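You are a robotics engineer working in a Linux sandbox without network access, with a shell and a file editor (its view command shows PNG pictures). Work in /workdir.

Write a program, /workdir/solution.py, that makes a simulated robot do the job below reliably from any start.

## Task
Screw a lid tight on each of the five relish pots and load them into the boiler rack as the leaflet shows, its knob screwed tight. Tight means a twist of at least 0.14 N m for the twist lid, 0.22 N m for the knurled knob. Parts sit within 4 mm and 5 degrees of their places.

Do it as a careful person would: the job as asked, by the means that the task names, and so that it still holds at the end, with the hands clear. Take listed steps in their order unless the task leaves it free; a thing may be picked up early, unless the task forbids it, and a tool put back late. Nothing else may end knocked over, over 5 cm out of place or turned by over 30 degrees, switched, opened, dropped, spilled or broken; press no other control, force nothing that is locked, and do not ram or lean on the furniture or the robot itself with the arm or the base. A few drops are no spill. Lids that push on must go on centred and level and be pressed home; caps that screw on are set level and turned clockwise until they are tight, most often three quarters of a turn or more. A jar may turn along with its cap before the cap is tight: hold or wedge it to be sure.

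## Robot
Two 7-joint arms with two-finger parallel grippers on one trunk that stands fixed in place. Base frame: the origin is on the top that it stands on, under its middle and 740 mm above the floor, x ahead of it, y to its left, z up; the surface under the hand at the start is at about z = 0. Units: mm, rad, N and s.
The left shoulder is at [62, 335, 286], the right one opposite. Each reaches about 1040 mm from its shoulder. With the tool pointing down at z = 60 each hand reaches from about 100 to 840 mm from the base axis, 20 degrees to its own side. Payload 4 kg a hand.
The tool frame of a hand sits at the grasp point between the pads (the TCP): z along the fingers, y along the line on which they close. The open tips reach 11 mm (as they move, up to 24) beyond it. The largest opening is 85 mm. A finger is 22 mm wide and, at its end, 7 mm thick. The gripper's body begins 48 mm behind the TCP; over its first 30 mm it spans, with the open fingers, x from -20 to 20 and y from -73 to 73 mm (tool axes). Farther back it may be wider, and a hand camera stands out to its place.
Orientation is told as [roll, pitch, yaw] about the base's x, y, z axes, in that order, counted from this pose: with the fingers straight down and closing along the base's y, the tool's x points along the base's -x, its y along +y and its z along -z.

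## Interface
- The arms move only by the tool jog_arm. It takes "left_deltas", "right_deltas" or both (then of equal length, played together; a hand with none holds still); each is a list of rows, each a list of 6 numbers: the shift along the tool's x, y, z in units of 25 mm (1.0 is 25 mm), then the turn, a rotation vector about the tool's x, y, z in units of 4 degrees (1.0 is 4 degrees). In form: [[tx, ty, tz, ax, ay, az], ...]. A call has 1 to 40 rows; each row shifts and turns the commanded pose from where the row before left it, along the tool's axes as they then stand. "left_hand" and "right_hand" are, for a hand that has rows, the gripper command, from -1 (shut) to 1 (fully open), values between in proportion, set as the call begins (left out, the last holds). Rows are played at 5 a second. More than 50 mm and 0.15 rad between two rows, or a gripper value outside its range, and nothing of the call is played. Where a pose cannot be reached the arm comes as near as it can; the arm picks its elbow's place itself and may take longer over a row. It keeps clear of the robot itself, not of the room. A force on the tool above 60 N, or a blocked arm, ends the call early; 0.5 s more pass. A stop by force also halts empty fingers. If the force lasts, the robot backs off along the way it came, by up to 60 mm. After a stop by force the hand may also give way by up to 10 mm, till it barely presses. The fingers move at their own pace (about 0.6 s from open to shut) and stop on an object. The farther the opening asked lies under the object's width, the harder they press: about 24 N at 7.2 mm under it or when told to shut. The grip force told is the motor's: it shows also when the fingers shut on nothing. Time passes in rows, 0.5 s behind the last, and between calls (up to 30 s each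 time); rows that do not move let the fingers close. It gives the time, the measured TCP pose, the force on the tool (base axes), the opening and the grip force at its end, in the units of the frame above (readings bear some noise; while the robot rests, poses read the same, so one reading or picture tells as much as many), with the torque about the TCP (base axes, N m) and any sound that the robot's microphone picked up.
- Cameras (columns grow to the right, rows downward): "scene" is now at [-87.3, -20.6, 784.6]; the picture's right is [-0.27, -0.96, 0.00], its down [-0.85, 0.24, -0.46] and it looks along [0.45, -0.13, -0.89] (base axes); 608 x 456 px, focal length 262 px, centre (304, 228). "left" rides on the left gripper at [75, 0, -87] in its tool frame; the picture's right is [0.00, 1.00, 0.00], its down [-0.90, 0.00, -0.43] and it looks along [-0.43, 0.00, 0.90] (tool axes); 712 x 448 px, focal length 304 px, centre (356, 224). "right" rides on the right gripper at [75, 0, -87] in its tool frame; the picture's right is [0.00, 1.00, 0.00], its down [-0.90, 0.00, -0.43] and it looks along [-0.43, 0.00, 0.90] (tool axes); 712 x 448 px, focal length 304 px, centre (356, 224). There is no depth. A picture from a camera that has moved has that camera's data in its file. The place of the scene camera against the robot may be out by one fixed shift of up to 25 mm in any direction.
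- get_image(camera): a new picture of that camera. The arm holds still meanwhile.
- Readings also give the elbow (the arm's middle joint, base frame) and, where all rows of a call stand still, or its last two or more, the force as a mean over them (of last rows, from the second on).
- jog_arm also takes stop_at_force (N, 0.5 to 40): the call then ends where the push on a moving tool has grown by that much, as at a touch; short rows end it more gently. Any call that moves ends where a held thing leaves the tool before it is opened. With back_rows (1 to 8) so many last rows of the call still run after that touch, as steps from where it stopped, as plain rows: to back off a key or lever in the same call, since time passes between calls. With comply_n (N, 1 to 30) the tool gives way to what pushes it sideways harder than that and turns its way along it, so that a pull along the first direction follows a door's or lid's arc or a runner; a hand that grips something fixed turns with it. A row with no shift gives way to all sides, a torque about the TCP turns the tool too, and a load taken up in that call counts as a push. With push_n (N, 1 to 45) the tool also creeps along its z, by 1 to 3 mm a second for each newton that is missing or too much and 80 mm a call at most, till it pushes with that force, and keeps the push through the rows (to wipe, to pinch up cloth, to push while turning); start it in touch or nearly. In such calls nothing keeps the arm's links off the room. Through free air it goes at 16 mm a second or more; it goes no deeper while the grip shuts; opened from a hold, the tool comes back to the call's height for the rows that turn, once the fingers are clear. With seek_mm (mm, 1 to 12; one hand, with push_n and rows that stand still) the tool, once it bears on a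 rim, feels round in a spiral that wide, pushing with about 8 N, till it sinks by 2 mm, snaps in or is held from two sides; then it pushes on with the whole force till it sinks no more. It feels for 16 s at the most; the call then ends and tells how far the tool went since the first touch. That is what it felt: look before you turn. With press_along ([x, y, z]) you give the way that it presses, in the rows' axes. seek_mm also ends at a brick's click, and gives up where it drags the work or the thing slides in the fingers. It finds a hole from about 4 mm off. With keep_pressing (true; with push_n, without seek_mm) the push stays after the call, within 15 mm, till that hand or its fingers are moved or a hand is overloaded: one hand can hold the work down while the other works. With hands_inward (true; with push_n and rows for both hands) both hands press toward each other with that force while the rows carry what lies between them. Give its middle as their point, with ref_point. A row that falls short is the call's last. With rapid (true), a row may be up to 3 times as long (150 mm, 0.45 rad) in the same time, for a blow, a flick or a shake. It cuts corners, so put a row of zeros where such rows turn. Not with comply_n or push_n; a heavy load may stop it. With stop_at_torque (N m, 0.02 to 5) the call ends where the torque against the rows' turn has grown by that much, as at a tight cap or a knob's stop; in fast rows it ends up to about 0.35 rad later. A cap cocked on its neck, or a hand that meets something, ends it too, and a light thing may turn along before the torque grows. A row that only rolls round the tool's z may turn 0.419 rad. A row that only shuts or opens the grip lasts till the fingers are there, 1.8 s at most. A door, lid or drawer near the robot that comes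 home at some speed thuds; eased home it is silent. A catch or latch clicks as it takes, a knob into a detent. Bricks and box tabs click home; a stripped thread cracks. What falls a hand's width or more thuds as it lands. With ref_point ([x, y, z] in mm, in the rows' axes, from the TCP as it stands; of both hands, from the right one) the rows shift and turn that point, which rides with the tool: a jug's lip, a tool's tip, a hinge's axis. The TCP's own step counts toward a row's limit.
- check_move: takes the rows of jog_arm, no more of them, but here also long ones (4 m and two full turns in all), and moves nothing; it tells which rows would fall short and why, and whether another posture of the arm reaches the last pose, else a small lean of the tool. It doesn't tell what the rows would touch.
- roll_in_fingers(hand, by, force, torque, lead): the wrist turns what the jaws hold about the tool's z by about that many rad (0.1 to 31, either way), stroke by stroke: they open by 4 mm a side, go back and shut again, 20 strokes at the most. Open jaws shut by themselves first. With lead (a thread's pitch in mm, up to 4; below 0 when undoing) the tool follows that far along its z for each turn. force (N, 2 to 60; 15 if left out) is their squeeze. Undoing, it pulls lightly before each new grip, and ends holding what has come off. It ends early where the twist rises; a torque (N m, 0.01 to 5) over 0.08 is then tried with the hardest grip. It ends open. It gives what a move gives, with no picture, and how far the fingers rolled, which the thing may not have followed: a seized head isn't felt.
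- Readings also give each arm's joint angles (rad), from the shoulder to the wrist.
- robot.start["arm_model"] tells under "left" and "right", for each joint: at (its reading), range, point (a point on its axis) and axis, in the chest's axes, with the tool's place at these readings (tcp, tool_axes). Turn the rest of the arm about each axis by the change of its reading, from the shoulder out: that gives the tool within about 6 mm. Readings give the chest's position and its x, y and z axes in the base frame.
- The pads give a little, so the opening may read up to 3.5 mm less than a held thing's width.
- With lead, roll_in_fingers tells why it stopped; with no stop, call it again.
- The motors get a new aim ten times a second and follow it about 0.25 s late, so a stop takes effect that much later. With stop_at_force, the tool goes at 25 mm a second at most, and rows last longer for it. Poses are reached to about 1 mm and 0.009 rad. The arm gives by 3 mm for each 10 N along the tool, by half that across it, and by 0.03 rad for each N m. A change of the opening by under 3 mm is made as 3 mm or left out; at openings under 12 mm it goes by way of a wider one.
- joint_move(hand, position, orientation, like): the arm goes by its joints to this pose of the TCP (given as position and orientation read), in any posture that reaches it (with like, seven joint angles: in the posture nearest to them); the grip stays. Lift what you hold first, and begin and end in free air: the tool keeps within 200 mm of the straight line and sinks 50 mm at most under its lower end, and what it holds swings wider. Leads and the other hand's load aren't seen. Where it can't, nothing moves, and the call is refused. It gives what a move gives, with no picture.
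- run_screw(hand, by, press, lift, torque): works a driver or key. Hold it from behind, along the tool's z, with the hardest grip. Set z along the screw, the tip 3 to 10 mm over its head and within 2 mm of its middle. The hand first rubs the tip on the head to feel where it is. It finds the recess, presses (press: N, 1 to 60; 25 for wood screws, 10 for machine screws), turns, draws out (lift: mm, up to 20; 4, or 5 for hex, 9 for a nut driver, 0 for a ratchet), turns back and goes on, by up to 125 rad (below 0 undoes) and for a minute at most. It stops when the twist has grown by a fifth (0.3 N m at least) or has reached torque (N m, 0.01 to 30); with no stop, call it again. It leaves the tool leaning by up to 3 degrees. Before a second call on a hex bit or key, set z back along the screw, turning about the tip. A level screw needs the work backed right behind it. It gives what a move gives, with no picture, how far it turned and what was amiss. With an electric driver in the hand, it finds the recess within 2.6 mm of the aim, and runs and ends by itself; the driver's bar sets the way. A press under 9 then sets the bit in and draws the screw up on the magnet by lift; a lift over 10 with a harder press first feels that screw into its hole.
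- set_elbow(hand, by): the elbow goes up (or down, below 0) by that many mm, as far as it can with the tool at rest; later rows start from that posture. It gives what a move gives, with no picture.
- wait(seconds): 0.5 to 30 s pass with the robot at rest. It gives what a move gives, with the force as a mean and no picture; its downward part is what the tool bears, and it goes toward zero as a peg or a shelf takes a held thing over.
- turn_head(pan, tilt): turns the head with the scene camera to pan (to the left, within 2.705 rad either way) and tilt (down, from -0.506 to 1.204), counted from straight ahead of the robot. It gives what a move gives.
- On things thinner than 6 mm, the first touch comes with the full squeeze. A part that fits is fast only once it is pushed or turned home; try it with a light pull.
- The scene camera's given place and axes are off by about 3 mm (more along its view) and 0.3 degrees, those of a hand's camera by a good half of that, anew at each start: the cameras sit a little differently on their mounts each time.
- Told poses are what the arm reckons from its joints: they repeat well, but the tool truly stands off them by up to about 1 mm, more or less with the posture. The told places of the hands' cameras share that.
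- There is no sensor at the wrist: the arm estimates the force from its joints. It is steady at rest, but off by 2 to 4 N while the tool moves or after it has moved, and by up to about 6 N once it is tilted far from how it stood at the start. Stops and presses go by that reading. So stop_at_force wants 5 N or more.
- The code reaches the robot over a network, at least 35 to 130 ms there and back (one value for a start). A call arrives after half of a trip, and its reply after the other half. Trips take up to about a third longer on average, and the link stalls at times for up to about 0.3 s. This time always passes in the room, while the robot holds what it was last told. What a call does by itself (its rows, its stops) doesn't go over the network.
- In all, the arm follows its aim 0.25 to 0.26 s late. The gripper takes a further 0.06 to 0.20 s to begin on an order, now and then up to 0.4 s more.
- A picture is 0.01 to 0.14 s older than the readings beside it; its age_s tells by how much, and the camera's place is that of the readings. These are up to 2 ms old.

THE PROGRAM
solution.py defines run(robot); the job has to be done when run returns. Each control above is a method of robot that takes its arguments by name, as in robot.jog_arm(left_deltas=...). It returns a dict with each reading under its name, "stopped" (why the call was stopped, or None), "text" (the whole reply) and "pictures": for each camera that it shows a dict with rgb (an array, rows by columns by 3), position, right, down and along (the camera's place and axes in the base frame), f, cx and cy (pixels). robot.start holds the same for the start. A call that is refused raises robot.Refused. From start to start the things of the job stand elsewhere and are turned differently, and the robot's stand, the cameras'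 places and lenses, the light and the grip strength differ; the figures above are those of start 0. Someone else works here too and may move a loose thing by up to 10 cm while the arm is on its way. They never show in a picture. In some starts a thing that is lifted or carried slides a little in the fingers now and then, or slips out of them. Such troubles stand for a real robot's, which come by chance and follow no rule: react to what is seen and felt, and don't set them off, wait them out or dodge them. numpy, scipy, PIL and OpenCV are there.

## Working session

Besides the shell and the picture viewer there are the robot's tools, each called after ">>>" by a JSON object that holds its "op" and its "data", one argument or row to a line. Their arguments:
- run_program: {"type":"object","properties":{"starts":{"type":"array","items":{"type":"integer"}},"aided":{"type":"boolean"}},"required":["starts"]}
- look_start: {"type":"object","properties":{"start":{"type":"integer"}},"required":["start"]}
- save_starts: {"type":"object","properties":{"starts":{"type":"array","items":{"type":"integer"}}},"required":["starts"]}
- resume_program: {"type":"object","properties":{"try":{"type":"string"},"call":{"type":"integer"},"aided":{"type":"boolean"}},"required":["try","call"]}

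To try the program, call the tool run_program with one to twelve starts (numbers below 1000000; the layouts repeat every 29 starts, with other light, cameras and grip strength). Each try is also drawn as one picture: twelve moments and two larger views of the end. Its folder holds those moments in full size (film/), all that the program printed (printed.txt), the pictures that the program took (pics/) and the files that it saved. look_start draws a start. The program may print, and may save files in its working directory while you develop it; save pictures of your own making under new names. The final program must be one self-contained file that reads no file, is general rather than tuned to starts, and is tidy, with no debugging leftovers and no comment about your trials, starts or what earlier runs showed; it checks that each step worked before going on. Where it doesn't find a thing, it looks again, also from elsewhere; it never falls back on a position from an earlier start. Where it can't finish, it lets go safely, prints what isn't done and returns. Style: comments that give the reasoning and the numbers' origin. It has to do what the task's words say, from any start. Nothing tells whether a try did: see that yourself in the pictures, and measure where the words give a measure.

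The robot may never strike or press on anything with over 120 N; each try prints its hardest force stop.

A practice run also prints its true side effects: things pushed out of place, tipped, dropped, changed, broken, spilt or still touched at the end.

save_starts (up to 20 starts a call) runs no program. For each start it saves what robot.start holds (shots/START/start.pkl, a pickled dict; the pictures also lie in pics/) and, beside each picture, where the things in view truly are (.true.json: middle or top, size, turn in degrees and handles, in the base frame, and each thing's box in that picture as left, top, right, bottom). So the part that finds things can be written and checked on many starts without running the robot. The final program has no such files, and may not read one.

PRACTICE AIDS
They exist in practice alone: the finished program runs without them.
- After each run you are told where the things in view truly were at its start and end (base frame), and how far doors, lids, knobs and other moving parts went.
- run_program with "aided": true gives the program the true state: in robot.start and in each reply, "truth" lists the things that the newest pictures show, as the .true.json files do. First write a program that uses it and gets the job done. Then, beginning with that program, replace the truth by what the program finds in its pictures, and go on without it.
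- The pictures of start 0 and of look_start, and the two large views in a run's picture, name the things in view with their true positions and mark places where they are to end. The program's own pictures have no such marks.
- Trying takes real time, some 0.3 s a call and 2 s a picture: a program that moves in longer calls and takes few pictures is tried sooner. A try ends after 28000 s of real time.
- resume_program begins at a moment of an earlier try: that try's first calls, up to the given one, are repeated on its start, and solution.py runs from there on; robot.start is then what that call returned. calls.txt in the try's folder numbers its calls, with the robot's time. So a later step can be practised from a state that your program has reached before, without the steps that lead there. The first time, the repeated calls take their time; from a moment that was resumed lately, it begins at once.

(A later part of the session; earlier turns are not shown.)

```bash
cd /workdir && sed -n 420,830p solution.py
```

```text
    def lift_elbow(self, stray):
        """Jogging lets the elbow stray sideways, towards the wall or the mast: from so far, bring it back up."""
        joints = self.joints(self.pose)
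        if joints and np.linalg.norm(self.reading("elbow") - joints[0]) > stray:
            self.link.call("set_elbow", hand=self.name, by=300)
            self.aim_at, self.aim_axes = self.at, self.axes

    def unwind(self, pose):
        """Go by the joints to an upright pose, with the elbow up and the wrist untwisted."""
        elbow, wrist = self.joints(pose)
        upper, fore = (elbow - self.shoulder) / UPPER_ARM, (wrist - elbow) / FOREARM
        raised, bent = atan2(upper @ heading(pose.yaw), upper[2]), acos(upper @ fore)
        self.link.call("joint_move", hand=self.name, position=pose.at.tolist(),
                       orientation=[0, 0, wrap(pose.yaw + pi)],
                       like=[-self.side * pose.yaw, raised, 0, bent, 0, pi - raised - bent, 0])
        self.aim_at, self.aim_axes = self.at, self.axes


class Link:
    """The robot and its newest readings."""

    def __init__(self, robot):
        self.robot, self.readings = robot, robot.start

    def call(self, control, **arguments):
        try:
            reply = getattr(self.robot, control)(**arguments)
        except self.robot.Refused as refusal:
            raise Trouble(f"{control} was refused: {refusal}") from refusal
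        if "left_position" in reply:
            self.readings = reply
        return reply




# ---------------------------------------------------------------------------- outlines

@dataclass(frozen=True, eq=False)
class Rim:
    """Points along an upright wall that has this colour on its inside.

    Points and outward normals are complex numbers, x + iy, in the thing's own frame. Where the
    wall faces the camera its outline is its bottom edge, elsewhere its top edge.
    """
    colour: str
    points: np.ndarray
    normals: np.ndarray
    bottom: object
    top: object
    depth: float = 20.0   # how far inside the wall the colour is sure


def round_rim(colour, radius, bottom, top, count, middles=(0,), depth=20.0):
    """The rim of a cylinder; a radius below zero stands for a bore."""
    spokes = np.exp(2j * pi * np.arange(count) / count)
    points = np.concatenate([middle + abs(radius) * spokes for middle in middles])
    return Rim(colour, points, np.tile(np.sign(radius) * spokes, len(middles)), bottom, top, depth)


# For each kind its rims, and the least mean contrast that tells it from a chance likeness. Radii
# and heights are those at which the colours' edges show in close pictures. The relish is seen
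# through the pot's mouth: the glass bounds it on the near side, its own level on the far side.
OUTLINES = {
    RACK: ([round_rim("grey", 94, 0, 4, 90)], 0.45),
    DISC: ([round_rim("blue", 67.5, 1.5, 2.7, 60)], 0.45),
    DIVIDER: ([round_rim("blue", radius, 19, 29, 12, RING_ORBIT * np.exp(1j * FIFTH * np.arange(5)), depth=1.0)
               for radius in (30.5, -28.5)], 0.08),
    POT: ([round_rim("relish", 21.1, 68, 63, 36)], 0.42),
    LID: ([round_rim("gold", 25.8, -0.7, 9, 36)], 0.3),
    KNOB: ([round_rim("black", 17, 27, 28.5, 32)], 0.45),
    CLOSED_POT: ([round_rim("gold", 25.8, 58.6, 68.3, 36)], 0.3),
}
KNOB_SHANK = round_rim("black", 12, 0, 0, 32)   # shows under the head when the knob is held
# The rack's holes lie on four circles, each with a hole in each of the five straight rows.
HOLES = round_rim("dark", 2.5, PLATE_TOP, PLATE_TOP, 4, [
    radius * np.exp(2j * pi * n / count)
    for radius, count in ((30, 10), (46, 15), (62, 20), (78, 25)) for n in range(count)])

# The ways in which a place (x, y, z, angle) may be free, each scaled to shift an outline by a mm.
SLIDES, RISES, TURNS = [[1, 0, 0, 0], [0, 1, 0, 0]], [[0, 0, 1, 0]], [[0, 0, 0, 1 / RING_ORBIT]]


def joint_rims(things):
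    """The rims of all these things as one outline, about the first one's foot."""
    return [replace(rim, points=complex(*(thing.foot - things[0].foot)[:2]) + rim.points * np.exp(1j * thing.angle),
                    normals=rim.normals * np.exp(1j * thing.angle),
                    bottom=rim.bottom + thing.foot[2], top=rim.top + thing.foot[2])
            for thing in things for rim in OUTLINES[thing.kind][0]]


def hull(thing, margin=3.0):
    """Points whose hull encloses the thing; of a post or hub only as much as of the part under it."""
    radius, top = thing.kind.solids[0]
    return thing.foot + np.vstack([circle(radius + margin, z, 20) for z in (0, top + margin)])


def finger_hulls(opening):
    """The pads and the links behind them, in tool axes, as the hand camera shows them."""
    tip, face = tip_reach(opening), opening / 2
    pad = (face - 1, tip + 1), (face + 8, tip + 1), (face + 16, tip - 6), (face - 1, tip - 40), (face + 16, tip - 40)
    link = (face - 4, tip - 36), (face + 33, tip - 44), (4, -56), (face + 36, -75), (4, -75)
    return [np.array([(x, side * y, z) for x in (-half, half) for y, z in corners])
            for corners, half in ((pad, 12), (link, 20)) for side in (1, -1)]


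class Leaflet:
    """The leaflet on its stand: a wedge, given by the middle of its lower edge and the way it leans."""
    HALF_WIDTH, DEPTH, HEIGHT, LEAN = 210.0, 193.0, 265.0, radians(30)

    def __init__(self, front, angle):
        self.front, self.back, self.along = front, heading(angle), heading(angle + pi / 2)

    @classmethod
    def rims(cls):
        """Its lower edge, and the lower half of its sides, which have the table behind them."""
        across, up = np.linspace(-1, 1, 12) * (cls.HALF_WIDTH - 15), np.linspace(15, 140, 6)
        sides = [Rim("paper", up * tan(cls.LEAN) + side * cls.HALF_WIDTH, np.full(6, side), up, up)
                 for side in (1j, -1j)]
        return [Rim("paper", 1j * across, np.full(12, -1 + 0j), 0, 0), *sides]

    def hull(self):
        profile = (-3, 0), (self.DEPTH, 0), (self.HEIGHT * tan(self.LEAN), self.HEIGHT + 5)
        return np.array([self.front + side * (self.HALF_WIDTH + 5) * self.along + back * self.back + z * UP
                         for side in (1, -1) for back, z in profile])

    def distance(self, points):
        offsets = points - self.front
        behind, beside = offsets @ self.back, np.abs(offsets @ self.along) - self.HALF_WIDTH
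        across = np.maximum(behind - self.DEPTH, offsets[:, 2] * sin(self.LEAN) - behind * cos(self.LEAN))
        outside = np.where((beside > 0) & (across > 0), np.hypot(beside, across), np.maximum(beside, across))
        return np.maximum(outside, offsets[:, 2] - self.HEIGHT)


class Table:
    """The table's top, which lies square to the robot."""

    def __init__(self, low, high):
        self.low, self.high = low, high
        self.edges = [(heading(0), high[0]), (heading(pi / 2), high[1]),
                      (heading(pi), -low[0]), (heading(-pi / 2), -low[1])]

    def grid(self, step, margin):
        axes = [np.arange(low + margin, high - margin, step) for low, high in zip(self.low, self.high)]
        return np.stack(np.meshgrid(*axes, 0.0, indexing="ij"), axis=-1).reshape(-1, 3)


# ---------------------------------------------------------------------------- pictures

def ramp(values, low, high):
    return np.clip((values - low) / (high - low), 0, 1)


def lattice(counts):
    return np.array(list(product(*(range(-count, count + 1) for count in counts))), float)


class Picture:
    """A picture with its geometry, and maps of how much each pixel looks like each material."""
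    # The robot stands on the table, so the places between its arms lie on the top; most are bare.
    BEFORE_ROBOT = Table((120, -240), (480, 240)).grid(3, margin=0)[None]

    def __init__(self, shot, tints):
        """tints counts the tints at those places in all of this camera's pictures; this one is added."""
        self.position = np.array(shot["position"], float)
        self.axes = np.array([shot["right"], shot["down"], shot["along"]], float)
        self.focal, self.centre = shot["f"], np.array([shot["cx"], shot["cy"]]) - 0.5
        # The ratios of red and blue to green do not change with the light's strength, and a
        # camera's cast only shifts their logarithms. The commonest tint is the table's.
        red, green, blue = cv2.split(np.log(cv2.GaussianBlur(np.float32(shot["rgb"]), (0, 0), 0.7) + 4))
        red, blue, lit = red - green, blue - green, green > np.log(50)
        seen = (self.pick(np.where(lit, ratio, np.nan), self.BEFORE_ROBOT)[0] for ratio in (red, blue))
        counts, reds, blues = np.histogram2d(*seen, tints.shape, ((-0.9, 1.1), (-1.4, 0.6)))
        tints += counts * np.exp(-5 * blues[:-1])   # yellow counts for more, or the leaflet's even white might win
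        row, column = np.unravel_index(cv2.GaussianBlur(tints, (0, 0), 1.5).argmax(), tints.shape)
        # Blue, grey, the table and gold lie near one line of tints, at a yellow of -0.9, 0, 1 and 2.
        # Red tells how far off that line a pixel is, and light how much brighter than the table nearby.
        self.yellow = 1 + (float(blues[column:column + 2].mean()) - blue) / 0.4
        self.red = (red - float(reds[row:row + 2].mean())) / 0.4 - 0.25 * (self.yellow - 1)
        table = np.float32(lit & (np.hypot(self.yellow - 1, self.red) < 0.2))
        usual = (green * (table + 1e-3)).sum() / (table + 1e-3).sum()
        self.light = green - (cv2.blur(green * table, (121, 121)) + 0.02 * usual) / (cv2.blur(table, (121, 121)) + 0.02)
        self.light[green > np.log(250)] *= 3   # what is clipped is brighter than it shows
        self.hidden = np.zeros(green.shape, np.uint8)
        self.maps = {}

    def paint(self, colour):
        yellow, red, light = self.yellow, self.red, self.light
        match colour:
            case "table":
                return ramp(np.hypot(yellow - 1, 2 * red), 0.6, 0.3) * ramp(light, -1.0, -0.7)
            case "paper":
                return 1 - self.paint("table")
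            case "gold":   # its highlights are paler, but brighter than the table
                return np.maximum(ramp(yellow, 1.15, 1.6), ramp(light, 0.15, 0.35) * ramp(yellow, 0.4, 0.8))
            case "relish":   # from pale pink in a highlight to deep red
                return 1.3 * np.sqrt(ramp(red, 0.1, 2.4))
            case "red":      # relish behind glass, highlights and all
                return ramp(red, 0.1, 0.5)
            case "blue":
                return ramp(yellow + red, 0.9, -1.2)
            case "grey":
                return ramp(yellow, 0.95, 0.05) * ramp(yellow, -0.7, -0.3) * ramp(red, 0.5, 0.2)
            case "black":   # its top is a dull grey, its sides mirror the table darkly
                return ramp(0.6 * (1 - yellow) - light, 0.4, 1.4) * ramp(yellow, -0.7, -0.3) * ramp(red, 0.5, 0.2)
            case "dark":   # the divider's blue rings are left out
                return np.where(self.paint("blue") > 0.6, np.nan, -light)

    def project(self, points):
        seen = (points - self.position) @ self.axes.T
        return np.clip(self.centre + self.focal * seen[..., :2] / np.maximum(seen[..., 2:], 1), -30000, 30000)

    def covered(self, hulls):
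        mask = np.zeros_like(self.hidden)
        for points in hulls:
            if ((points - self.position) @ self.axes[2]).max() > 1:
                cv2.fillConvexPoly(mask, cv2.convexHull(np.int32(self.project(points) + 0.5)), 1)
        return mask

    def silhouettes(self, fallen):
        """The colour and the mask of each of its cylinders, of which the nearer hide the farther."""
        hulls, nearer = fallen.hulls(), 0
        for index in np.argsort([np.linalg.norm(points.mean(axis=0) - self.position) for points in hulls]):
            mask = self.covered([hulls[index]])
            yield SHAPES[fallen.kind][index][0], mask & ~np.uint8(nearer)
            nearer = mask | nearer

    def without(self, hulls):
        """The same picture, less what these hulls cover."""
        picture = copy(self)
        picture.hidden, picture.maps = self.hidden | self.covered(hulls), {}
        return picture

    def strength(self, colour):
        """The colour's map, with NaN for what is hidden."""
        if colour not in self.maps:
            self.maps[colour] = np.float32(np.where(self.hidden, np.nan, self.paint(colour)))
        return self.maps[colour]

    def pick(self, values, points):
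        """The values of a map at rows of points; NaN where they are out of view."""
        pixels = np.float32(self.project(points))
        return np.vstack([cv2.remap(values, part, None, cv2.INTER_LINEAR, borderValue=np.nan)
                          for part in np.array_split(pixels, len(pixels) // 30000 + 1)])

    def sample(self, colour, points):
        return self.pick(self.strength(colour), points)

    def contrast(self, rims, places, gap):
        """How much more colour there is just inside the rims than outside, for places (x, y, z, angle)."""
        middles, turns = places[:, :1] + 1j * places[:, 1:2], np.exp(1j * places[:, 3:])
        # An edge is smeared over a pixel or so to each side.
        gap = np.maximum(gap, 1.2 * np.linalg.norm(places[:, :3] - self.position, axis=1, keepdims=True) / self.focal)
        parts = []
        for rim in rims:
            points, normals = middles + rim.points * turns, rim.normals * turns
            facing = ((complex(*self.position[:2]) - points) * normals.conj()).real > 0
            z = places[:, 2:3] + np.where(facing, rim.bottom, rim.top)
            inside, outside = (self.sample(rim.colour, np.dstack([xy.real, xy.imag, z]))
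                               for xy in (points - np.minimum(gap, rim.depth) * normals, points + gap * normals))
            parts.append(inside - outside)
        return np.hstack(parts)

    def scores(self, rims, places, gap, in_view=1.0):
        """The mean contrast for each place; less of it counts where less than this share is in view."""
        parts = (self.contrast(rims, part, gap) for part in np.array_split(places, len(places) // 1000 + 1))
        return np.concatenate([np.nan_to_num(part).mean(axis=1) / np.maximum(np.isfinite(part).mean(axis=1), in_view)
                               for part in parts])

    def likeness(self, kind, place, in_view):
        """The outline's contrast there as a multiple of the least one; none unless this share is in view."""
        rims, least = OUTLINES[kind]
        contrast = self.contrast(rims, place[None], 1.5)
        return np.nanmean(contrast) / least if np.isfinite(contrast).mean() >= in_view else 0.0

    def stands_free(self, thing):
        """Whether the table shows round it. That tells the knob from black parts of the robot."""
        radius, top = thing.kind.solids[0]
        around = self.sample("table", thing.foot + circle(radius + 9, top, 24)[None])
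        return np.nan_to_num(around, nan=0.5).mean() > (0.62 if thing.kind is KNOB else 0.2)

    def bare(self, thing):
        """Whether mostly the table shows where the thing's body or hub would be."""
        radius, top = thing.kind.solids[-1]
        body = thing.foot + np.array([circle(0.7 * radius, z, 6) for z in np.linspace(0, top, 4)])
        return np.nan_to_num(self.sample("table", body)).mean() > 0.55


def fit(pictures, rims, places, step, moves, in_view=1.0):
    """The place where the rims show best: the best of these, refined along the moves in ever finer steps."""
    while True:
        scores = sum(picture.scores(rims, places, 0.75 * step, in_view) for picture in pictures)
        best, step = places[scores.argmax()], step / 2
        if step < 0.1:
            return best
        places = best + step * lattice([2] * len(moves)) @ moves


def fit_near(picture, thing, reach, moves=SLIDES, in_view=1.0):
    """The place where the thing shows best, within that reach of where it is thought to be."""
    step, moves = min(4.0, reach / 2), moves + TURNS * (thing.kind is DIVIDER)
    places = [*thing.foot, thing.angle] + step * lattice([int(np.ceil(reach / step))] * len(moves)) @ moves
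    return fit([picture], OUTLINES[thing.kind][0], places, step, moves, in_view)


def sightings(picture, table, kinds):
    """The things on the table that the picture shows. What one covers cannot be taken for another."""
    found, grid = [], table.grid(5, margin=15)
    grid = grid[np.linalg.norm(grid - picture.position, axis=1) < 1200]   # beyond, the knob is under 9 pixels wide
    for kind in kinds:
        rims, least = OUTLINES[kind]
        radius, top = kind.solids[-1]
        coloured = np.nan_to_num(picture.sample(rims[0].colour, grid[:, None] + circle(0.7 * radius, top, 3)))
        angles = np.radians(np.arange(0, 72, 4)) if kind is DIVIDER else [0.0]
        places = np.array([(*foot, angle) for foot in grid[coloured.max(axis=1) > 0.5] for angle in angles])
        if not len(places):
            continue
        scores = picture.scores(rims, places, 4.0)
        for _ in range(kind.count + 5):
            if scores.max() < least / 2.5:
                break
            first = places[scores.argmax()]
            scores[np.hypot(*(places - first)[:, :2].T) < 1.7 * kind.radius] = 0
            place = fit_near(picture, Thing(kind, first[:3], first[3]), 4)
            thing = Thing(kind, place[:3], place[3], blur=np.linalg.norm(place[:3] - picture.position) / 100)
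            if picture.likeness(kind, place, 0.85) > 1 and picture.stands_free(thing) and not picture.bare(thing):
                found.append(thing)
                picture = picture.without([hull(thing, margin=-3.0)])
    return found


HEAD_PANS = (-0.6, 0.6, 0.0)   # together these views cover the table


class Eyes:
    """Takes the pictures, and keeps the room's list of things in line with them."""

    def __init__(self, link, room):
        self.link, self.room = link, room
        self.sought = KINDS
        self.refuted = []   # what was seen from afar but not from close by
        self.tints = defaultdict(lambda: np.zeros((200, 200)))
        self.shifts = defaultdict(lambda: np.zeros(3))   # each camera's true place less the told one

    def take(self, camera):
        picture = Picture(self.link.call("get_image", camera=camera)["pictures"][camera], self.tints[camera])
        return picture.without([self.room.leaflet.hull()] if self.room.leaflet else [])

    def from_head(self, pan):
        self.link.call("turn_head", pan=pan, tilt=1.15)
        picture = self.take("scene")
        picture.position += self.shifts["scene"]
        # The black fingertips would pass for the knob.
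        box = np.array(list(product((-45, 45), (-95, 95), (-130, 40))))
        return picture.without([arm.at + box @ arm.axes.T for arm in self.room.arms])

    def from_hand(self, arm):
        picture = self.take(arm.name)
        # The camera's told place strays from the tool's by up to 2 mm, and it is the tool that has to meet the things.
        picture.position = arm.at + arm.axes @ CAMERA + self.shifts[arm.name] @ picture.axes
        picture.hidden[-25:] = 1   # the palm
        return picture.without([arm.at + points @ arm.axes.T for points in finger_hulls(arm.width)])

    # ------------------------------------------------------------------ the first survey

    def map_room(self, from_head, from_hands):
        """Find the table, the leaflet and the things, and how far the head camera's told place is out."""
        for _ in range(2):
            self.room.table = self.find_table(from_head + from_hands)
            self.room.leaflet = self.find_leaflet(from_head + from_hands)
            far, near = ([picture.without([self.room.leaflet.hull()]) for picture in pictures]
                         for pictures in (from_head, from_hands))
            if not self.shifts["scene"].any():
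                self.shifts["scene"] = self.head_shift(far, near)
                for picture in from_head:
                    picture.position += self.shifts["scene"]
        for picture in far + near:
            self.update(picture)

    @staticmethod
    def find_table(pictures):
        """The largest yellow patch; its neighbours are of other colours."""
        xs, ys = np.arange(-700, 1500, 10.0), np.arange(-1200, 1200, 10.0)
        plane = np.stack(np.meshgrid(xs, ys, 0.0, indexing="ij"), axis=-1)[:, :, 0]
        yellow = np.any([picture.sample("table", plane) > 0.7 for picture in pictures], axis=0)
        count, patches, sizes, _ = cv2.connectedComponentsWithStats(
            cv2.morphologyEx(np.uint8(yellow), cv2.MORPH_OPEN, np.ones((5, 5))))
        if count < 2:
            raise Trouble("no table in sight")
        top = patches == 1 + sizes[1:, cv2.CC_STAT_AREA].argmax()
        xs, ys = (axis[lengths > 0.25 * lengths.max()] for axis, lengths in ((xs, top.sum(1)), (ys, top.sum(0))))
        return Table((xs[0], ys[0]), (xs[-1], ys[-1]))

    def find_leaflet(self, pictures):
        table = self.room.table
        places = np.array([(*foot, angle) for foot in table.grid(24, 60) for angle in np.arange(54) * 2 * pi / 54])
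        # Its stand is on the table too, which rules out the table's own edges.
        backs = places[:, :2] + Leaflet.DEPTH * np.column_stack([np.cos(places[:, 3]), np.sin(places[:, 3])])
        places = places[((backs > table.low) & (backs < table.high)).all(axis=1)]
        place = fit(pictures, Leaflet.rims(), places, 24, SLIDES + [[0, 0, 0, 1 / Leaflet.HALF_WIDTH]])
        return Leaflet(place[:3], place[3])

    def head_shift(self, from_head, from_hands):
        """The shift that brings the things in the head's pictures onto those in the hands' pictures."""
        sure = [thing for picture in from_hands for thing in sightings(picture, self.room.table, KINDS)]
        slopes, misses = [], []
        for picture in from_head:
            for thing in sightings(picture, self.room.table, KINDS):
                ray = thing.foot + UP * thing.kind.solids[0][1] - picture.position
                for twin in sure:
```

```bash
cd /workdir && sed -n 830,1232p solution.py
```

```text
                for twin in sure:
                    if twin.kind is thing.kind and apart(twin.foot, thing.foot) < 50:
                        slopes += [[1, 0, -ray[0] / ray[2]], [0, 1, -ray[1] / ray[2]]]
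                        misses += list((twin.foot - thing.foot)[:2])
        slopes = np.reshape(slopes, (-1, 3))
        return least_squares(lambda shift: [*(slopes @ shift - misses), *(shift / 8)], np.zeros(3),
                             loss="soft_l1", f_scale=3).x

    def calibrate(self, arm, pictures, rack):
        """The rack stands at one place on the table, so where it seems to be tells the camera's error."""
        seeming = [fit_near(picture, rack, 8, SLIDES + RISES)[:3] for picture in pictures]
        slopes = [np.hstack([np.eye(3)[:, :2], -picture.axes.T]) for picture in pictures]
        x, y, *shift = np.linalg.lstsq(np.vstack(slopes), np.hstack(seeming), rcond=None)[0]
        rack.foot = np.array([x, y, 0.0])
        self.shifts[arm.name] += shift

    # ------------------------------------------------------------------ keeping track

    def update(self, picture):
        """Add what is newly in sight, move what has been moved, and forget what is gone."""
        room = self.room
        picture = picture.without(map(hull, room.loaded))
        seen = sightings(picture, room.table, [kind for kind in self.sought if kind is not RACK or not room.loaded])
        room.loose = [old for old in room.loose if old.kind is RACK or not picture.bare(old)
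                      or any(apart(new.foot, old.foot) < old.kind.radius for new in room.known(old.kind, seen))]
        for new in seen:
            old = min(room.known(new.kind), key=lambda old: apart(old.foot, new.foot), default=None)
            if not old or (new.kind is not RACK and apart(old.foot, new.foot) > 1.7 * new.kind.radius):
                # A refuted thing counts again only when it shows from close by, within 350 mm.
                ghosts = room.known(new.kind, self.refuted) if new.blur > 3.5 else []
                if all(apart(new.foot, ghost.foot) > 25 for ghost in ghosts):
                    room.loose.append(new)
            elif new.blur < old.blur or apart(old.foot, new.foot) > new.blur + old.blur:
                old.foot, old.angle, old.blur = new.foot, new.angle, new.blur

    @staticmethod
    def measure(picture, thing, reach=8.0, least=0.7):
        """Fit the thing's place anew, within that reach; False if it does not show there.

        A thing that is expected needs less contrast than a new one: highlights can pale it.
        """
        place = fit_near(picture, thing, reach, in_view=0.4)
        if picture.likeness(thing.kind, place, 0.3) < least:
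            return False
        thing.foot, thing.angle, thing.blur = place[:3], place[3], 1.0
        return True

    def confirm(self, picture, thing):
        """Whether the thing shows within 3 mm of its place."""
        twin = copy(thing)
        return self.measure(picture, twin) and apart(twin.foot, thing.foot) < 3

    def measure_rack(self, picture, rack):
        """Fit the rack and what is in it as one piece, which someone may have moved; False if it does not show."""
        stack = [rack, *self.room.loaded]
        rims, moves = joint_rims(stack), SLIDES + TURNS
        near = [*rack.foot, 0] + 3 * lattice([2, 2, 2]) @ moves
        far = fit_near(picture, rack, 130) * [1, 1, 1, 0] + 3 * lattice([60]) @ TURNS
        places = np.array([fit([picture], rims, first, 3, moves, in_view=0.3) for first in (near, far)])
        # What lies under other parts adds no contrast, so a true fit scores from 0.2 up.
        scores = picture.scores(rims, places, 1.5, in_view=0.3)
        if scores.max() < 0.15:
            return False
        *foot, angle = places[int(scores[1] > 1.3 * scores[0])]
        axis, moved = rack.foot, apart(foot, rack.foot) > 12
        for thing in stack:
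            thing.foot = swung(thing.foot, axis, angle) + foot - axis
            # The divider turns freely on the post, but the heavy rack turns only if it is moved.
            thing.angle += angle * (moved or thing is not rack)
        return True

    def measure_holes(self, picture, rack):
        """The rack's own angle shows only in its holes. Round pots only the outer ones show, 14 degrees apart."""
        pots = [hull(thing, margin=1.0) for thing in self.room.loaded if thing.kind in POTS]
        places = [*rack.foot, rack.angle] + lattice([6 if pots else 36]) @ TURNS
        rack.angle = fit([picture.without(pots)], [HOLES], places, 1, TURNS)[3]

    @staticmethod
    def measure_load(picture, arm):
        """Allow for what the load has slid in the fingers; False if it does not show between them."""
        thing, load = arm.carried(), arm.load
        rims = OUTLINES[thing.kind][0] + [KNOB_SHANK] * (thing.kind is KNOB)
        # It slides straight down, or was grasped a little ahead or behind. Both at once would be along the
        # line of sight, where only its size tells, and that is spoilt by a like colour behind it.
        # The knob's sides do not even show against the black fingers, so a large shift of it counts as a slide.
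        forwards = [[*heading(arm.pose.yaw), 0]]
        near = lattice([1, 1]) @ (forwards + RISES)
        far = np.vstack([lattice([0 if thing.kind is KNOB else 6]) @ forwards, (lattice([6]) - 6) @ RISES])
        besides = [[*arm.axes[:, 1], 0]] + TURNS * (thing.kind is DIVIDER)
        firsts = [*thing.foot, thing.angle] + lattice([2, 12][:len(besides)]) @ besides
        places = np.array([fit([picture], rims, np.vstack(firsts + shifts[:, None]), 0.7, forwards + RISES + besides,
                               in_view=0.3) for shifts in (near, far)])
        # A fit scatters by 2 mm, more than the grasp does. So it counts only if it is clearly
        # better than any fit near the place where the thing was grasped.
        stayed, slid = picture.scores(rims, places, 1.5, in_view=0.3)
        *foot, angle = places[int(slid > 1.1 * stayed)]
        if slid > 1.1 * stayed:
            load.offset = arm.axes.T @ (foot - arm.at) * [1, 0, 1]
        load.angle = angle - arm.pose.yaw
        return max(stayed, slid) > 0.25

    # ------------------------------------------------------------------ parts that have fallen

    def strange(self, picture, kind):
        """The maps of this kind's colours, less the pots and lids that are known."""
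        things = self.room.loose + self.room.loaded
        closed = self.room.known(CLOSED_POT, things)
        lids = self.room.known(LID) + [Thing(LID, pot.foot + UP * (LID_HOME - PLATE_TOP)) for pot in closed]
        known = {"red": self.room.known(POT, things) + closed, "gold": lids, "black": []}
        return {colour: picture.without([hull(thing, margin=0.5) for thing in known[colour]]).strength(colour)
                for colour, *_ in SHAPES[kind]}

    def patches(self, picture, kind):
        """The places of patches that have this kind's colours and about its size, but are no known thing."""
        table, rack = self.room.table, self.room.known(RACK)[0]
        coloured = np.any([strength > 0.7 for strength in self.strange(picture, kind).values()], axis=0)
        mask = cv2.morphologyEx(np.uint8(coloured), cv2.MORPH_OPEN, np.ones((3, 3)))
        _, _, sizes, middles = cv2.connectedComponentsWithStats(mask)
        for size, middle in zip(sizes[1:, cv2.CC_STAT_AREA], middles[1:]):
            ray = np.append((middle - picture.centre) / picture.focal, 1) @ picture.axes
            high, low = ((z - picture.position[2]) / ray[2] for z in (POST_TOP, max(10, kind.height / 2)))
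            in_rack = apart(picture.position + high * ray, rack.foot) < RACK.radius
            depth = high if in_rack else low
            place, area = picture.position + depth * ray, size * (depth / picture.focal) ** 2 / np.linalg.norm(ray)
            # A lid on edge covers 600 mm2 and a closed pot up to 4000; but of what lies between the pots, little shows.
            least = 200 if in_rack and kind is not KNOB else 550
            under = picture.position[:2] - ray[:2] * picture.position[2] / ray[2]
            if depth > 0 and least < area < 5000 and (table.low < under).all() and (under < table.high).all():
                yield place

    def fit_fallen(self, pictures, kind, place):
        """The part near this place whose silhouettes cover most of its colours and least of any other; or None."""
        maps = [self.strange(picture, kind) for picture in pictures]
        gains = [{colour: np.nan_to_num(strength - 0.5) for colour, strength in view.items()} for view in maps]

        def lying(values):
            return Fallen(kind, values[:3], Rotation.from_rotvec([*values[3:], 0]))

        def loss(values):
            part = lying(values)
            covers = sum(cv2.mean(gain[colour], mask)[0] * cv2.countNonZero(mask)
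                         for picture, gain in zip(pictures, gains) for colour, mask in picture.silhouettes(part))
            return 100 * max(0, -3 - part.bottom) - covers   # nothing lies under the table's top

        def refined(first):
            simplex = np.vstack([first, first + np.diag([6, 6, 6, 0.4, 0.4])])
            options = dict(initial_simplex=simplex, xatol=0.05, fatol=5)
            return minimize(loss, first, method="Nelder-Mead", options=options)

        # A wide search finds the middle, but may settle on a wrong tilt: so other tilts are tried as well.
        bounds = [(middle - 45, middle + 45) for middle in place[:2]] + [(0, place[2] + 40)] + [(-pi, pi)] * 2
        rough = differential_evolution(loss, bounds, popsize=12, tol=0.003, polish=False, seed=0).x
        tilts = [rough[3:], (0, 0), (pi, 0), *circle(pi / 2, 0, 8)[:, :2]]
        best = lying(min((refined(np.array([*rough[:3], *tilt])) for tilt in tilts), key=lambda result: result.fun).x)
        if kind is POT and abs(best.axis[2]) > cos(radians(25)):
            # From above its silhouette is much the same either way up, but only the mouth has the bright outline.
            pot = Thing(POT, best.middle + SHAPES[POT][-1][-1] * best.axis * np.sign(best.axis[2]) - 63 * UP)
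            if any(self.measure(picture, copy(pot), reach=4, least=1.2) for picture in pictures) != (best.axis[2] > 0):
                best.turn *= Rotation.from_euler("x", pi)
        # Unlike a shadow or a glare, a part stands out from what is round it.
        inside, around = [], []
        for picture, view in zip(pictures, maps):
            whole = picture.covered(best.hulls())
            inside += [view[colour][mask > 0] for colour, mask in picture.silhouettes(best)]
            around += [strength[cv2.dilate(whole, np.ones((11, 11))) > whole] for strength in view.values()]
        inside, around = np.concatenate(inside), np.concatenate(around)
        shows = np.isfinite(inside).sum() > 0.12 * len(inside) and np.nanmean(inside) - np.nanmean(around) > 0.5
        return best if shows else None
# ---------------------------------------------------------------------------- the room

# The head's mast as the hand cameras show it: a round foot, a plate over it and a pole that leans back.
MAST_FOOT = ((0, 0, 50, 42), (0, 0, 40, 92))
MAST = np.array([(x, y, 100, 15) for x in range(-96, 61, 12) for y in (-14, 14)]
                + [(*point, 24) for point in np.linspace((0, 0, 120), (-130, 0, 760), 30)])


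def cylinder_gap(spheres, cylinders):
    """The least gap between spheres and cylinders (x, y, radius, top) that stand on the table."""
    if not len(cylinders):
        return np.inf
    cylinders = np.asarray(cylinders, float)
    out = np.linalg.norm(spheres[:, None, :2] - cylinders[:, :2], axis=2) - cylinders[:, 2]
    over = spheres[:, None, 2] - cylinders[:, 3]
    gap = np.where((out > 0) & (over > 0), np.hypot(out, over), np.maximum(out, over))
    return (gap - spheres[:, 3:]).min()


def sphere_gap(a, b):
    return (np.linalg.norm(a[:, None, :3] - b[:, :3], axis=2) - a[:, 3:] - b[:, 3]).min()


class Room:
    """What is known of the surroundings, and the ways through them."""

    def __init__(self, arms):
        self.arms = arms
        self.table = self.leaflet = None
        self.loose = []    # things on the table, the rack among them
        self.loaded = []   # things in the rack
        self.parked = {}   # the spheres of each arm where it rests

    def rest(self, arm, pose, opening, load=None):
        """Note where this arm keeps still while the other one works."""
        hand, links = arm.spheres(pose, opening, load)
        self.parked[arm] = np.vstack([hand[::3] + [0, 0, 0, 10], links])

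    def known(self, kind, things=None):
        return [thing for thing in (self.loose if things is None else things) if thing.kind is kind]

    def gap(self, arm, poses, opening, load=None, ignore=()):
        """The least room that the arm has in these poses, with the other arm parked."""
        bodies = [arm.spheres(pose, opening, load) for pose in poses]
        if any(body is None for body in bodies):
            return -np.inf
        hand, links = (np.vstack(part) for part in zip(*bodies))
        whole = np.vstack([hand, links])
        parts = [(*thing.foot[:2], radius, thing.foot[2] + top)
                 for thing in self.loose + self.loaded
                 if thing not in ignore and not (load and thing is load.thing)
                 for radius, top in thing.kind.solids]
        bases = [(*other.shoulder[:2], 48, 335) for other in self.arms]
        mast = min(cylinder_gap(hand, MAST_FOOT), sphere_gap(whole, MAST))
        rough = [cylinder_gap(hand, bases), (self.leaflet.distance(whole[:, :3]) - whole[:, 3]).min()]
        rough += [sphere_gap(whole, spheres) for other, spheres in self.parked.items() if other is not arm]
        # The less well a thing's shape and place are known, the more is kept away from it.
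        return min(cylinder_gap(hand, parts), mast - 5, min(rough) - 12, self.wall_gap(arm, bodies))

    def from_wall(self, points):
        """The wall stands 15 mm or more behind that edge of the table which lies behind the leaflet."""
        normal, edge = max(self.table.edges, key=lambda edge: edge[0] @ self.leaflet.back)
        return edge + 15 - points[..., :3] @ normal

    def wall_gap(self, arm, bodies):
        """The elbow is 60 mm thick to its side and may stray by 50; an arm that stands nearer leans away."""
        hand, elbows = np.vstack([hand for hand, _ in bodies]), np.array([links[0] for _, links in bodies])
        return min((self.from_wall(hand) - hand[:, 3]).min() - 12,
                   self.from_wall(elbows).min() - min(110, self.from_wall(arm.shoulder) + 8))

    def exits(self, arm, pose, opening, load):
        """Polar corners over all the parts that the hand gets to from this pose in a straight line.

        It goes straight up, up and towards the shoulder, or up and back along the fingers. Where a
        stop has left it at the edge of its reach, any way up that ends within reach will do. An empty
        hand that lies nearly level may right itself on the way, which eases its wrist.
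        """
        least, outward = min(self.gap(arm, [pose], opening, load), 4) - 4, heading(arm.azimuth(pose.at))
        slants = [UP, UP - 0.4 * outward]
        slants += [UP - 0.6 * np.sign(pose.lean) * heading(pose.yaw)] if abs(pose.lean) > 0.1 else []
        slants += [] if arm.joints(pose) else [UP + outward, UP - outward]
        ends = [pose] + [pose.moved(rise * slant) for rise in (40, 80, 120, 180, 260) for slant in slants]
        ends += [replace(end, lean=pose.lean / 2) for end in ends[1:] if pose.lean > radians(60) and not load]
        for end in ends:
            if self.overhead(arm, end, opening, load) and self.gap(arm, line(pose, end, 15.0), opening, load) >= least:
                yield arm.polar(end)

    @staticmethod
    def overhead(arm, pose, opening, load):
        body = arm.spheres(pose, opening, load)
        return body is not None and (body[0][:, 2] - body[0][:, 3]).min() > STUD_TOP + 10

    def way(self, arm, goal, shunned=()):
        """The polar corners of a clear way to the goal, or None. shunned are ways not to take again.

        It crosses over all the parts, since they may have been moved. An A* search picks the
        crossing, with a wide margin and without winding the wrist if there is such a one.
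        """
        opening = arm.load.thing.kind.width if arm.load else arm.opening
        first, last = arm.polar(arm.pose), arm.polar(goal)

        def clears(a, b, margin):
            poses = arm.sweep([a, b], 25.0)
            return self.gap(arm, poses, opening, arm.load) > margin and (margin < 0 or not any(map(arm.winds, poses)))

        def length(a, b):
            return np.linalg.norm((a - b) * [(a[1] + b[1]) / 2, 1, 1, 150, 300])

        starts, ends = (list(self.exits(arm, pose, opening, arm.load)) for pose in (arm.pose, goal))
        between = product(np.linspace(first[0], last[0], 3), (190, 330, 480, 640), (210, 320, 420),
                          {first[3], 0, last[3]}, {first[4], last[4]})
        corners = starts + ends + [corner for corner in np.array(list(between))
                                   if self.overhead(arm, arm.cartesian(corner), opening, arm.load)]
        taken = {(tuple(a), tuple(b)) for way in shunned for a, b in zip(way[1:-2], way[2:-1])}
        rooms = [self.gap(arm, [arm.cartesian(corner)], opening, arm.load) for corner in corners]
        for margin in (15, 0, -8):
            usable = {index for index, room in enumerate(rooms) if room > margin}
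            finals = usable & set(range(len(starts), len(starts + ends)))
            queue = [(0, length(first, corners[index]), [index]) for index in usable if index < len(starts)]
            heapq.heapify(queue)
            for _ in range(400 if finals else 0):
                while queue and queue[0][2][-1] not in usable:
                    heapq.heappop(queue)
                if not queue:
                    break
                _, cost, path = heapq.heappop(queue)
                here = corners[path[-1]]
                if len(path) > 1:
                    before = corners[path[-2]]
                    if (tuple(before), tuple(here)) in taken or not clears(before, here, margin):
                        continue
                if path[-1] in finals:
                    return [first, *(corners[index] for index in path), last]
                usable.remove(path[-1])
                for index in usable:
                    further = cost + length(here, corners[index]) + 40
                    heapq.heappush(queue, (further + 1.5 * length(corners[index], last), further, path + [index]))
        return None

    def free_places(self, thing):
        """Places on the table with room round them for the thing and a hand, and how much room."""
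        places = self.table.grid(25, margin=thing.kind.radius + 30)
        others = [(*other.foot[:2], other.kind.radius) for other in self.loose if other is not thing]
        others = np.array(others + [(*arm.shoulder[:2], 48) for arm in self.arms] + [(10, 0, 65)])
        room = (np.linalg.norm(places[:, None, :2] - others[:, :2], axis=2) - others[:, 2]).min(axis=1)
        room = np.minimum(room, self.leaflet.distance(places)) - thing.kind.radius
        return [(place, space) for place, space in zip(places, room) if space > 20]


# ---------------------------------------------------------------------------- the job

LEANS = np.radians([0, -10, 12, -20, 24, -30, 34, 42, 50, 58, 65])   # tried in turn until a thing is in reach
RACK_LEAN = radians(25)   # with more lean the camera sees little of the rack, so a stopover is better
LOOK_BACK = 130.0   # from so far behind a grasp the hand camera shows the largest part whole
CLEAR = 185.0       # a hand at this height carries any load over the rack's stud
SPARE = 16.0        # the fingers come down so much wider than the thing; in the rack there is room for half
MISREAD = 3.5       # the pads give, so the opening may read so far from a held thing's width
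LIFT = 15.0         # a thing leaves and nears the table straight up and down for so far
LID_STROKE = radians(60)     # the last 24 degrees of the thread, and what the pads give
KNOB_STROKE = radians(225)   # five of the knob's eight flats, so that each grip meets two


@dataclass
class Grasp:
    arm: Arm
    pose: Pose
    merit: float


class Job:
    def __init__(self, robot):
        self.link = Link(robot)
        self.arms = [Arm(self.link, "left"), Arm(self.link, "right")]
        self.room = Room(self.arms)
        self.eyes = Eyes(self.link, self.room)
        self.parking = {}
        self.rack = self.divider = None
        self.surveyed = self.troubled = False
        self.lost = None              # the kind of a part that may lie any way up
        self.working = self.arms[0]   # the arm that was last sent somewhere
        self.tried = Counter()        # how often each grasp was chosen: a repeat counts against it

    def placed(self, kind):
        return self.room.known(kind, self.room.loaded)

    def to_do(self):
        """The steps that are still due, in the leaflet's order; what the rack and the hand hold decides."""
        load, closed, knob = self.working.load, self.placed(CLOSED_POT), self.placed(KNOB)
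        slack = load and load.thing.kind is CLOSED_POT and not load.thing.done
        steps = [(self.troubled, "clearing up", self.recover),
                 (not self.surveyed, "finding the parts", self.begin),
                 (self.lost, "retrieving a part", self.retrieve),
                 (not self.divider, "setting the divider", self.set_divider),
                 (not (self.divider and self.divider.done), "turning the divider", self.turn_divider),
                 (slack and not load.lean and any(self.meetings(self.working)), "tightening a lid", self.tighten_lid),
                 (load, "seating a pot", self.seat_pot),
                 (len(self.placed(POT) + closed) < POT.count, "fetching the pots", self.fetch_pot),
                 (not all(pot.done for pot in closed), "lifting a pot to tighten its lid", self.lift_out),
                 (len(closed) < POT.count, "setting the lids", self.set_lid),
                 (not self.placed(DISC), "setting the disc", self.set_disc),
                 (not knob, "setting the knob", self.set_knob),
                 (not (knob and knob[0].done), "tightening the knob", self.tighten_knob)]
        return [(name, step) for due, name, step in steps if due]

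    # ------------------------------------------------------------------ moving about

    def travel(self, arm, goal):
        """Park the other arm, then take a clear way to the goal."""
        self.park(self.other(arm))
        self.working = arm
        self.untangle(arm)
        self.take_way(arm, goal)
        if self.untangle(arm):
            self.take_way(arm, goal)

    def untangle(self, arm):
        """Close to its base an arm may turn over, which leaves its joints near their stops. True if it had."""
        if arm.load or not arm.turned_over:
            return False
        try:
            self.take_way(arm, self.aloft(arm, -10))
        except Trouble:
            arm.go(arm.pose.level(Leaflet.HEIGHT + 80))
        arm.unwind(self.aloft(arm, -10))
        return True

    def take_way(self, arm, goal):
        shunned = []
        while len(shunned) < 6 and (way := self.room.way(arm, goal, shunned)):
            poses = arm.sweep(way, 28.0 if arm.load else 40.0)[1:]
            if arm.can_follow(poses):
                # Beside the wall the elbow is checked every few rows.
                rows, stray = (6, 35) if self.room.from_wall(arm.shoulder) < 200 else (len(poses), 90)
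                for first in range(0, len(poses), rows):
                    arm.follow(poses[first:first + rows])
```

```bash
cd /workdir && cat mk.sh; grep -nE "open\(|truth|imwrite|np\.save|pickle|start [0-9]|trial|earlier run|debug" solution.py | head; grep -n "print(" solution.py; python - <<'E'
import re
t=open('/workdir/solution.py').read()
for m in re.finditer(r'\n{4,}',t): print('blank run at line',t[:m.start()].count('\n')+1,len(m.group())-1)
E
for f in src/[1-4]*.py; do echo $f; head -3 $f | cat -A | cut -c1-60; tail -2 $f | cat -A | cut -c1-60; done
```

```text
#!/bin/bash
# mk.sh truth|dev|final
cd /workdir
case $1 in
 truth) cat src/1_model.py src/2_eyes.py src/2_truth.py src/3_room.py src/4_job.py src/9_dev.py > solution.py;;
 dev) cat src/1_model.py src/2_eyes.py src/3_room.py src/4_job.py src/9_dev.py > solution.py;;
 final) cat src/1_model.py src/2_eyes.py src/3_room.py src/4_job.py > solution.py;;
esac
python -c "import solution"
2053:            print(f"drawing back: {trouble}")
2064:            print(f"{name}: {trouble}")
2068:    print("Not done: " + ", ".join(name for name, _ in steps) if steps else "The rack is loaded.")
blank run at line 452 4
src/1_model.py
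"""Load the boiler rack in the leaflet's order: divider, pot
$
Lengths are in mm, angles in rad, and places in the base fra
$
$
src/2_eyes.py
$
$
# ----------------------------------------------------------
        shows = np.isfinite(inside).sum() > 0.12 * len(insid
        return best if shows else None$
src/2_truth.py
$
NAMES={'boiler rack':RACK,'ring divider':DIVIDER,'relish pot
def true_things(truth):$
            if o.kind is DIVIDER and (v:=pic.near(DIVIDER,o.
        return True$
src/3_room.py
# ----------------------------------------------------------
$
# The head's mast as the hand cameras show it: a round foot,
$
$
src/4_job.py
# ----------------------------------------------------------
$
LEANS = np.radians([0, -10, 12, -20, 24, -30, 34, 42, 50, 58
    job.finish()$
    print("Not done: " + ", ".join(name for name, _ in steps
```

```bash
cd /workdir && cp solution.py /tmp/before.py && python - <<'E'
p='/workdir/src/2_eyes.py'
t=open(p).read().lstrip('\n').rstrip('\n')+'\n\n\n'
open(p,'w').write(t)
E
./mk.sh final && python - <<'E'
import ast,re
a,b=(open(f).read() for f in ('/tmp/before.py','/workdir/solution.py'))
print('same code:',ast.dump(ast.parse(a))==ast.dump(ast.parse(b)), 'long gaps:',len(re.findall(r'\n{4,}',b)))
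E
diff /tmp/before.py solution.py | head; rm -rf src_076; cp -r src src_076; cp solution.py src_076/final_solution.py
```

```text
same code: True long gaps: 0
455,456d454
< 
< 
997a996,997
> 
> 
```

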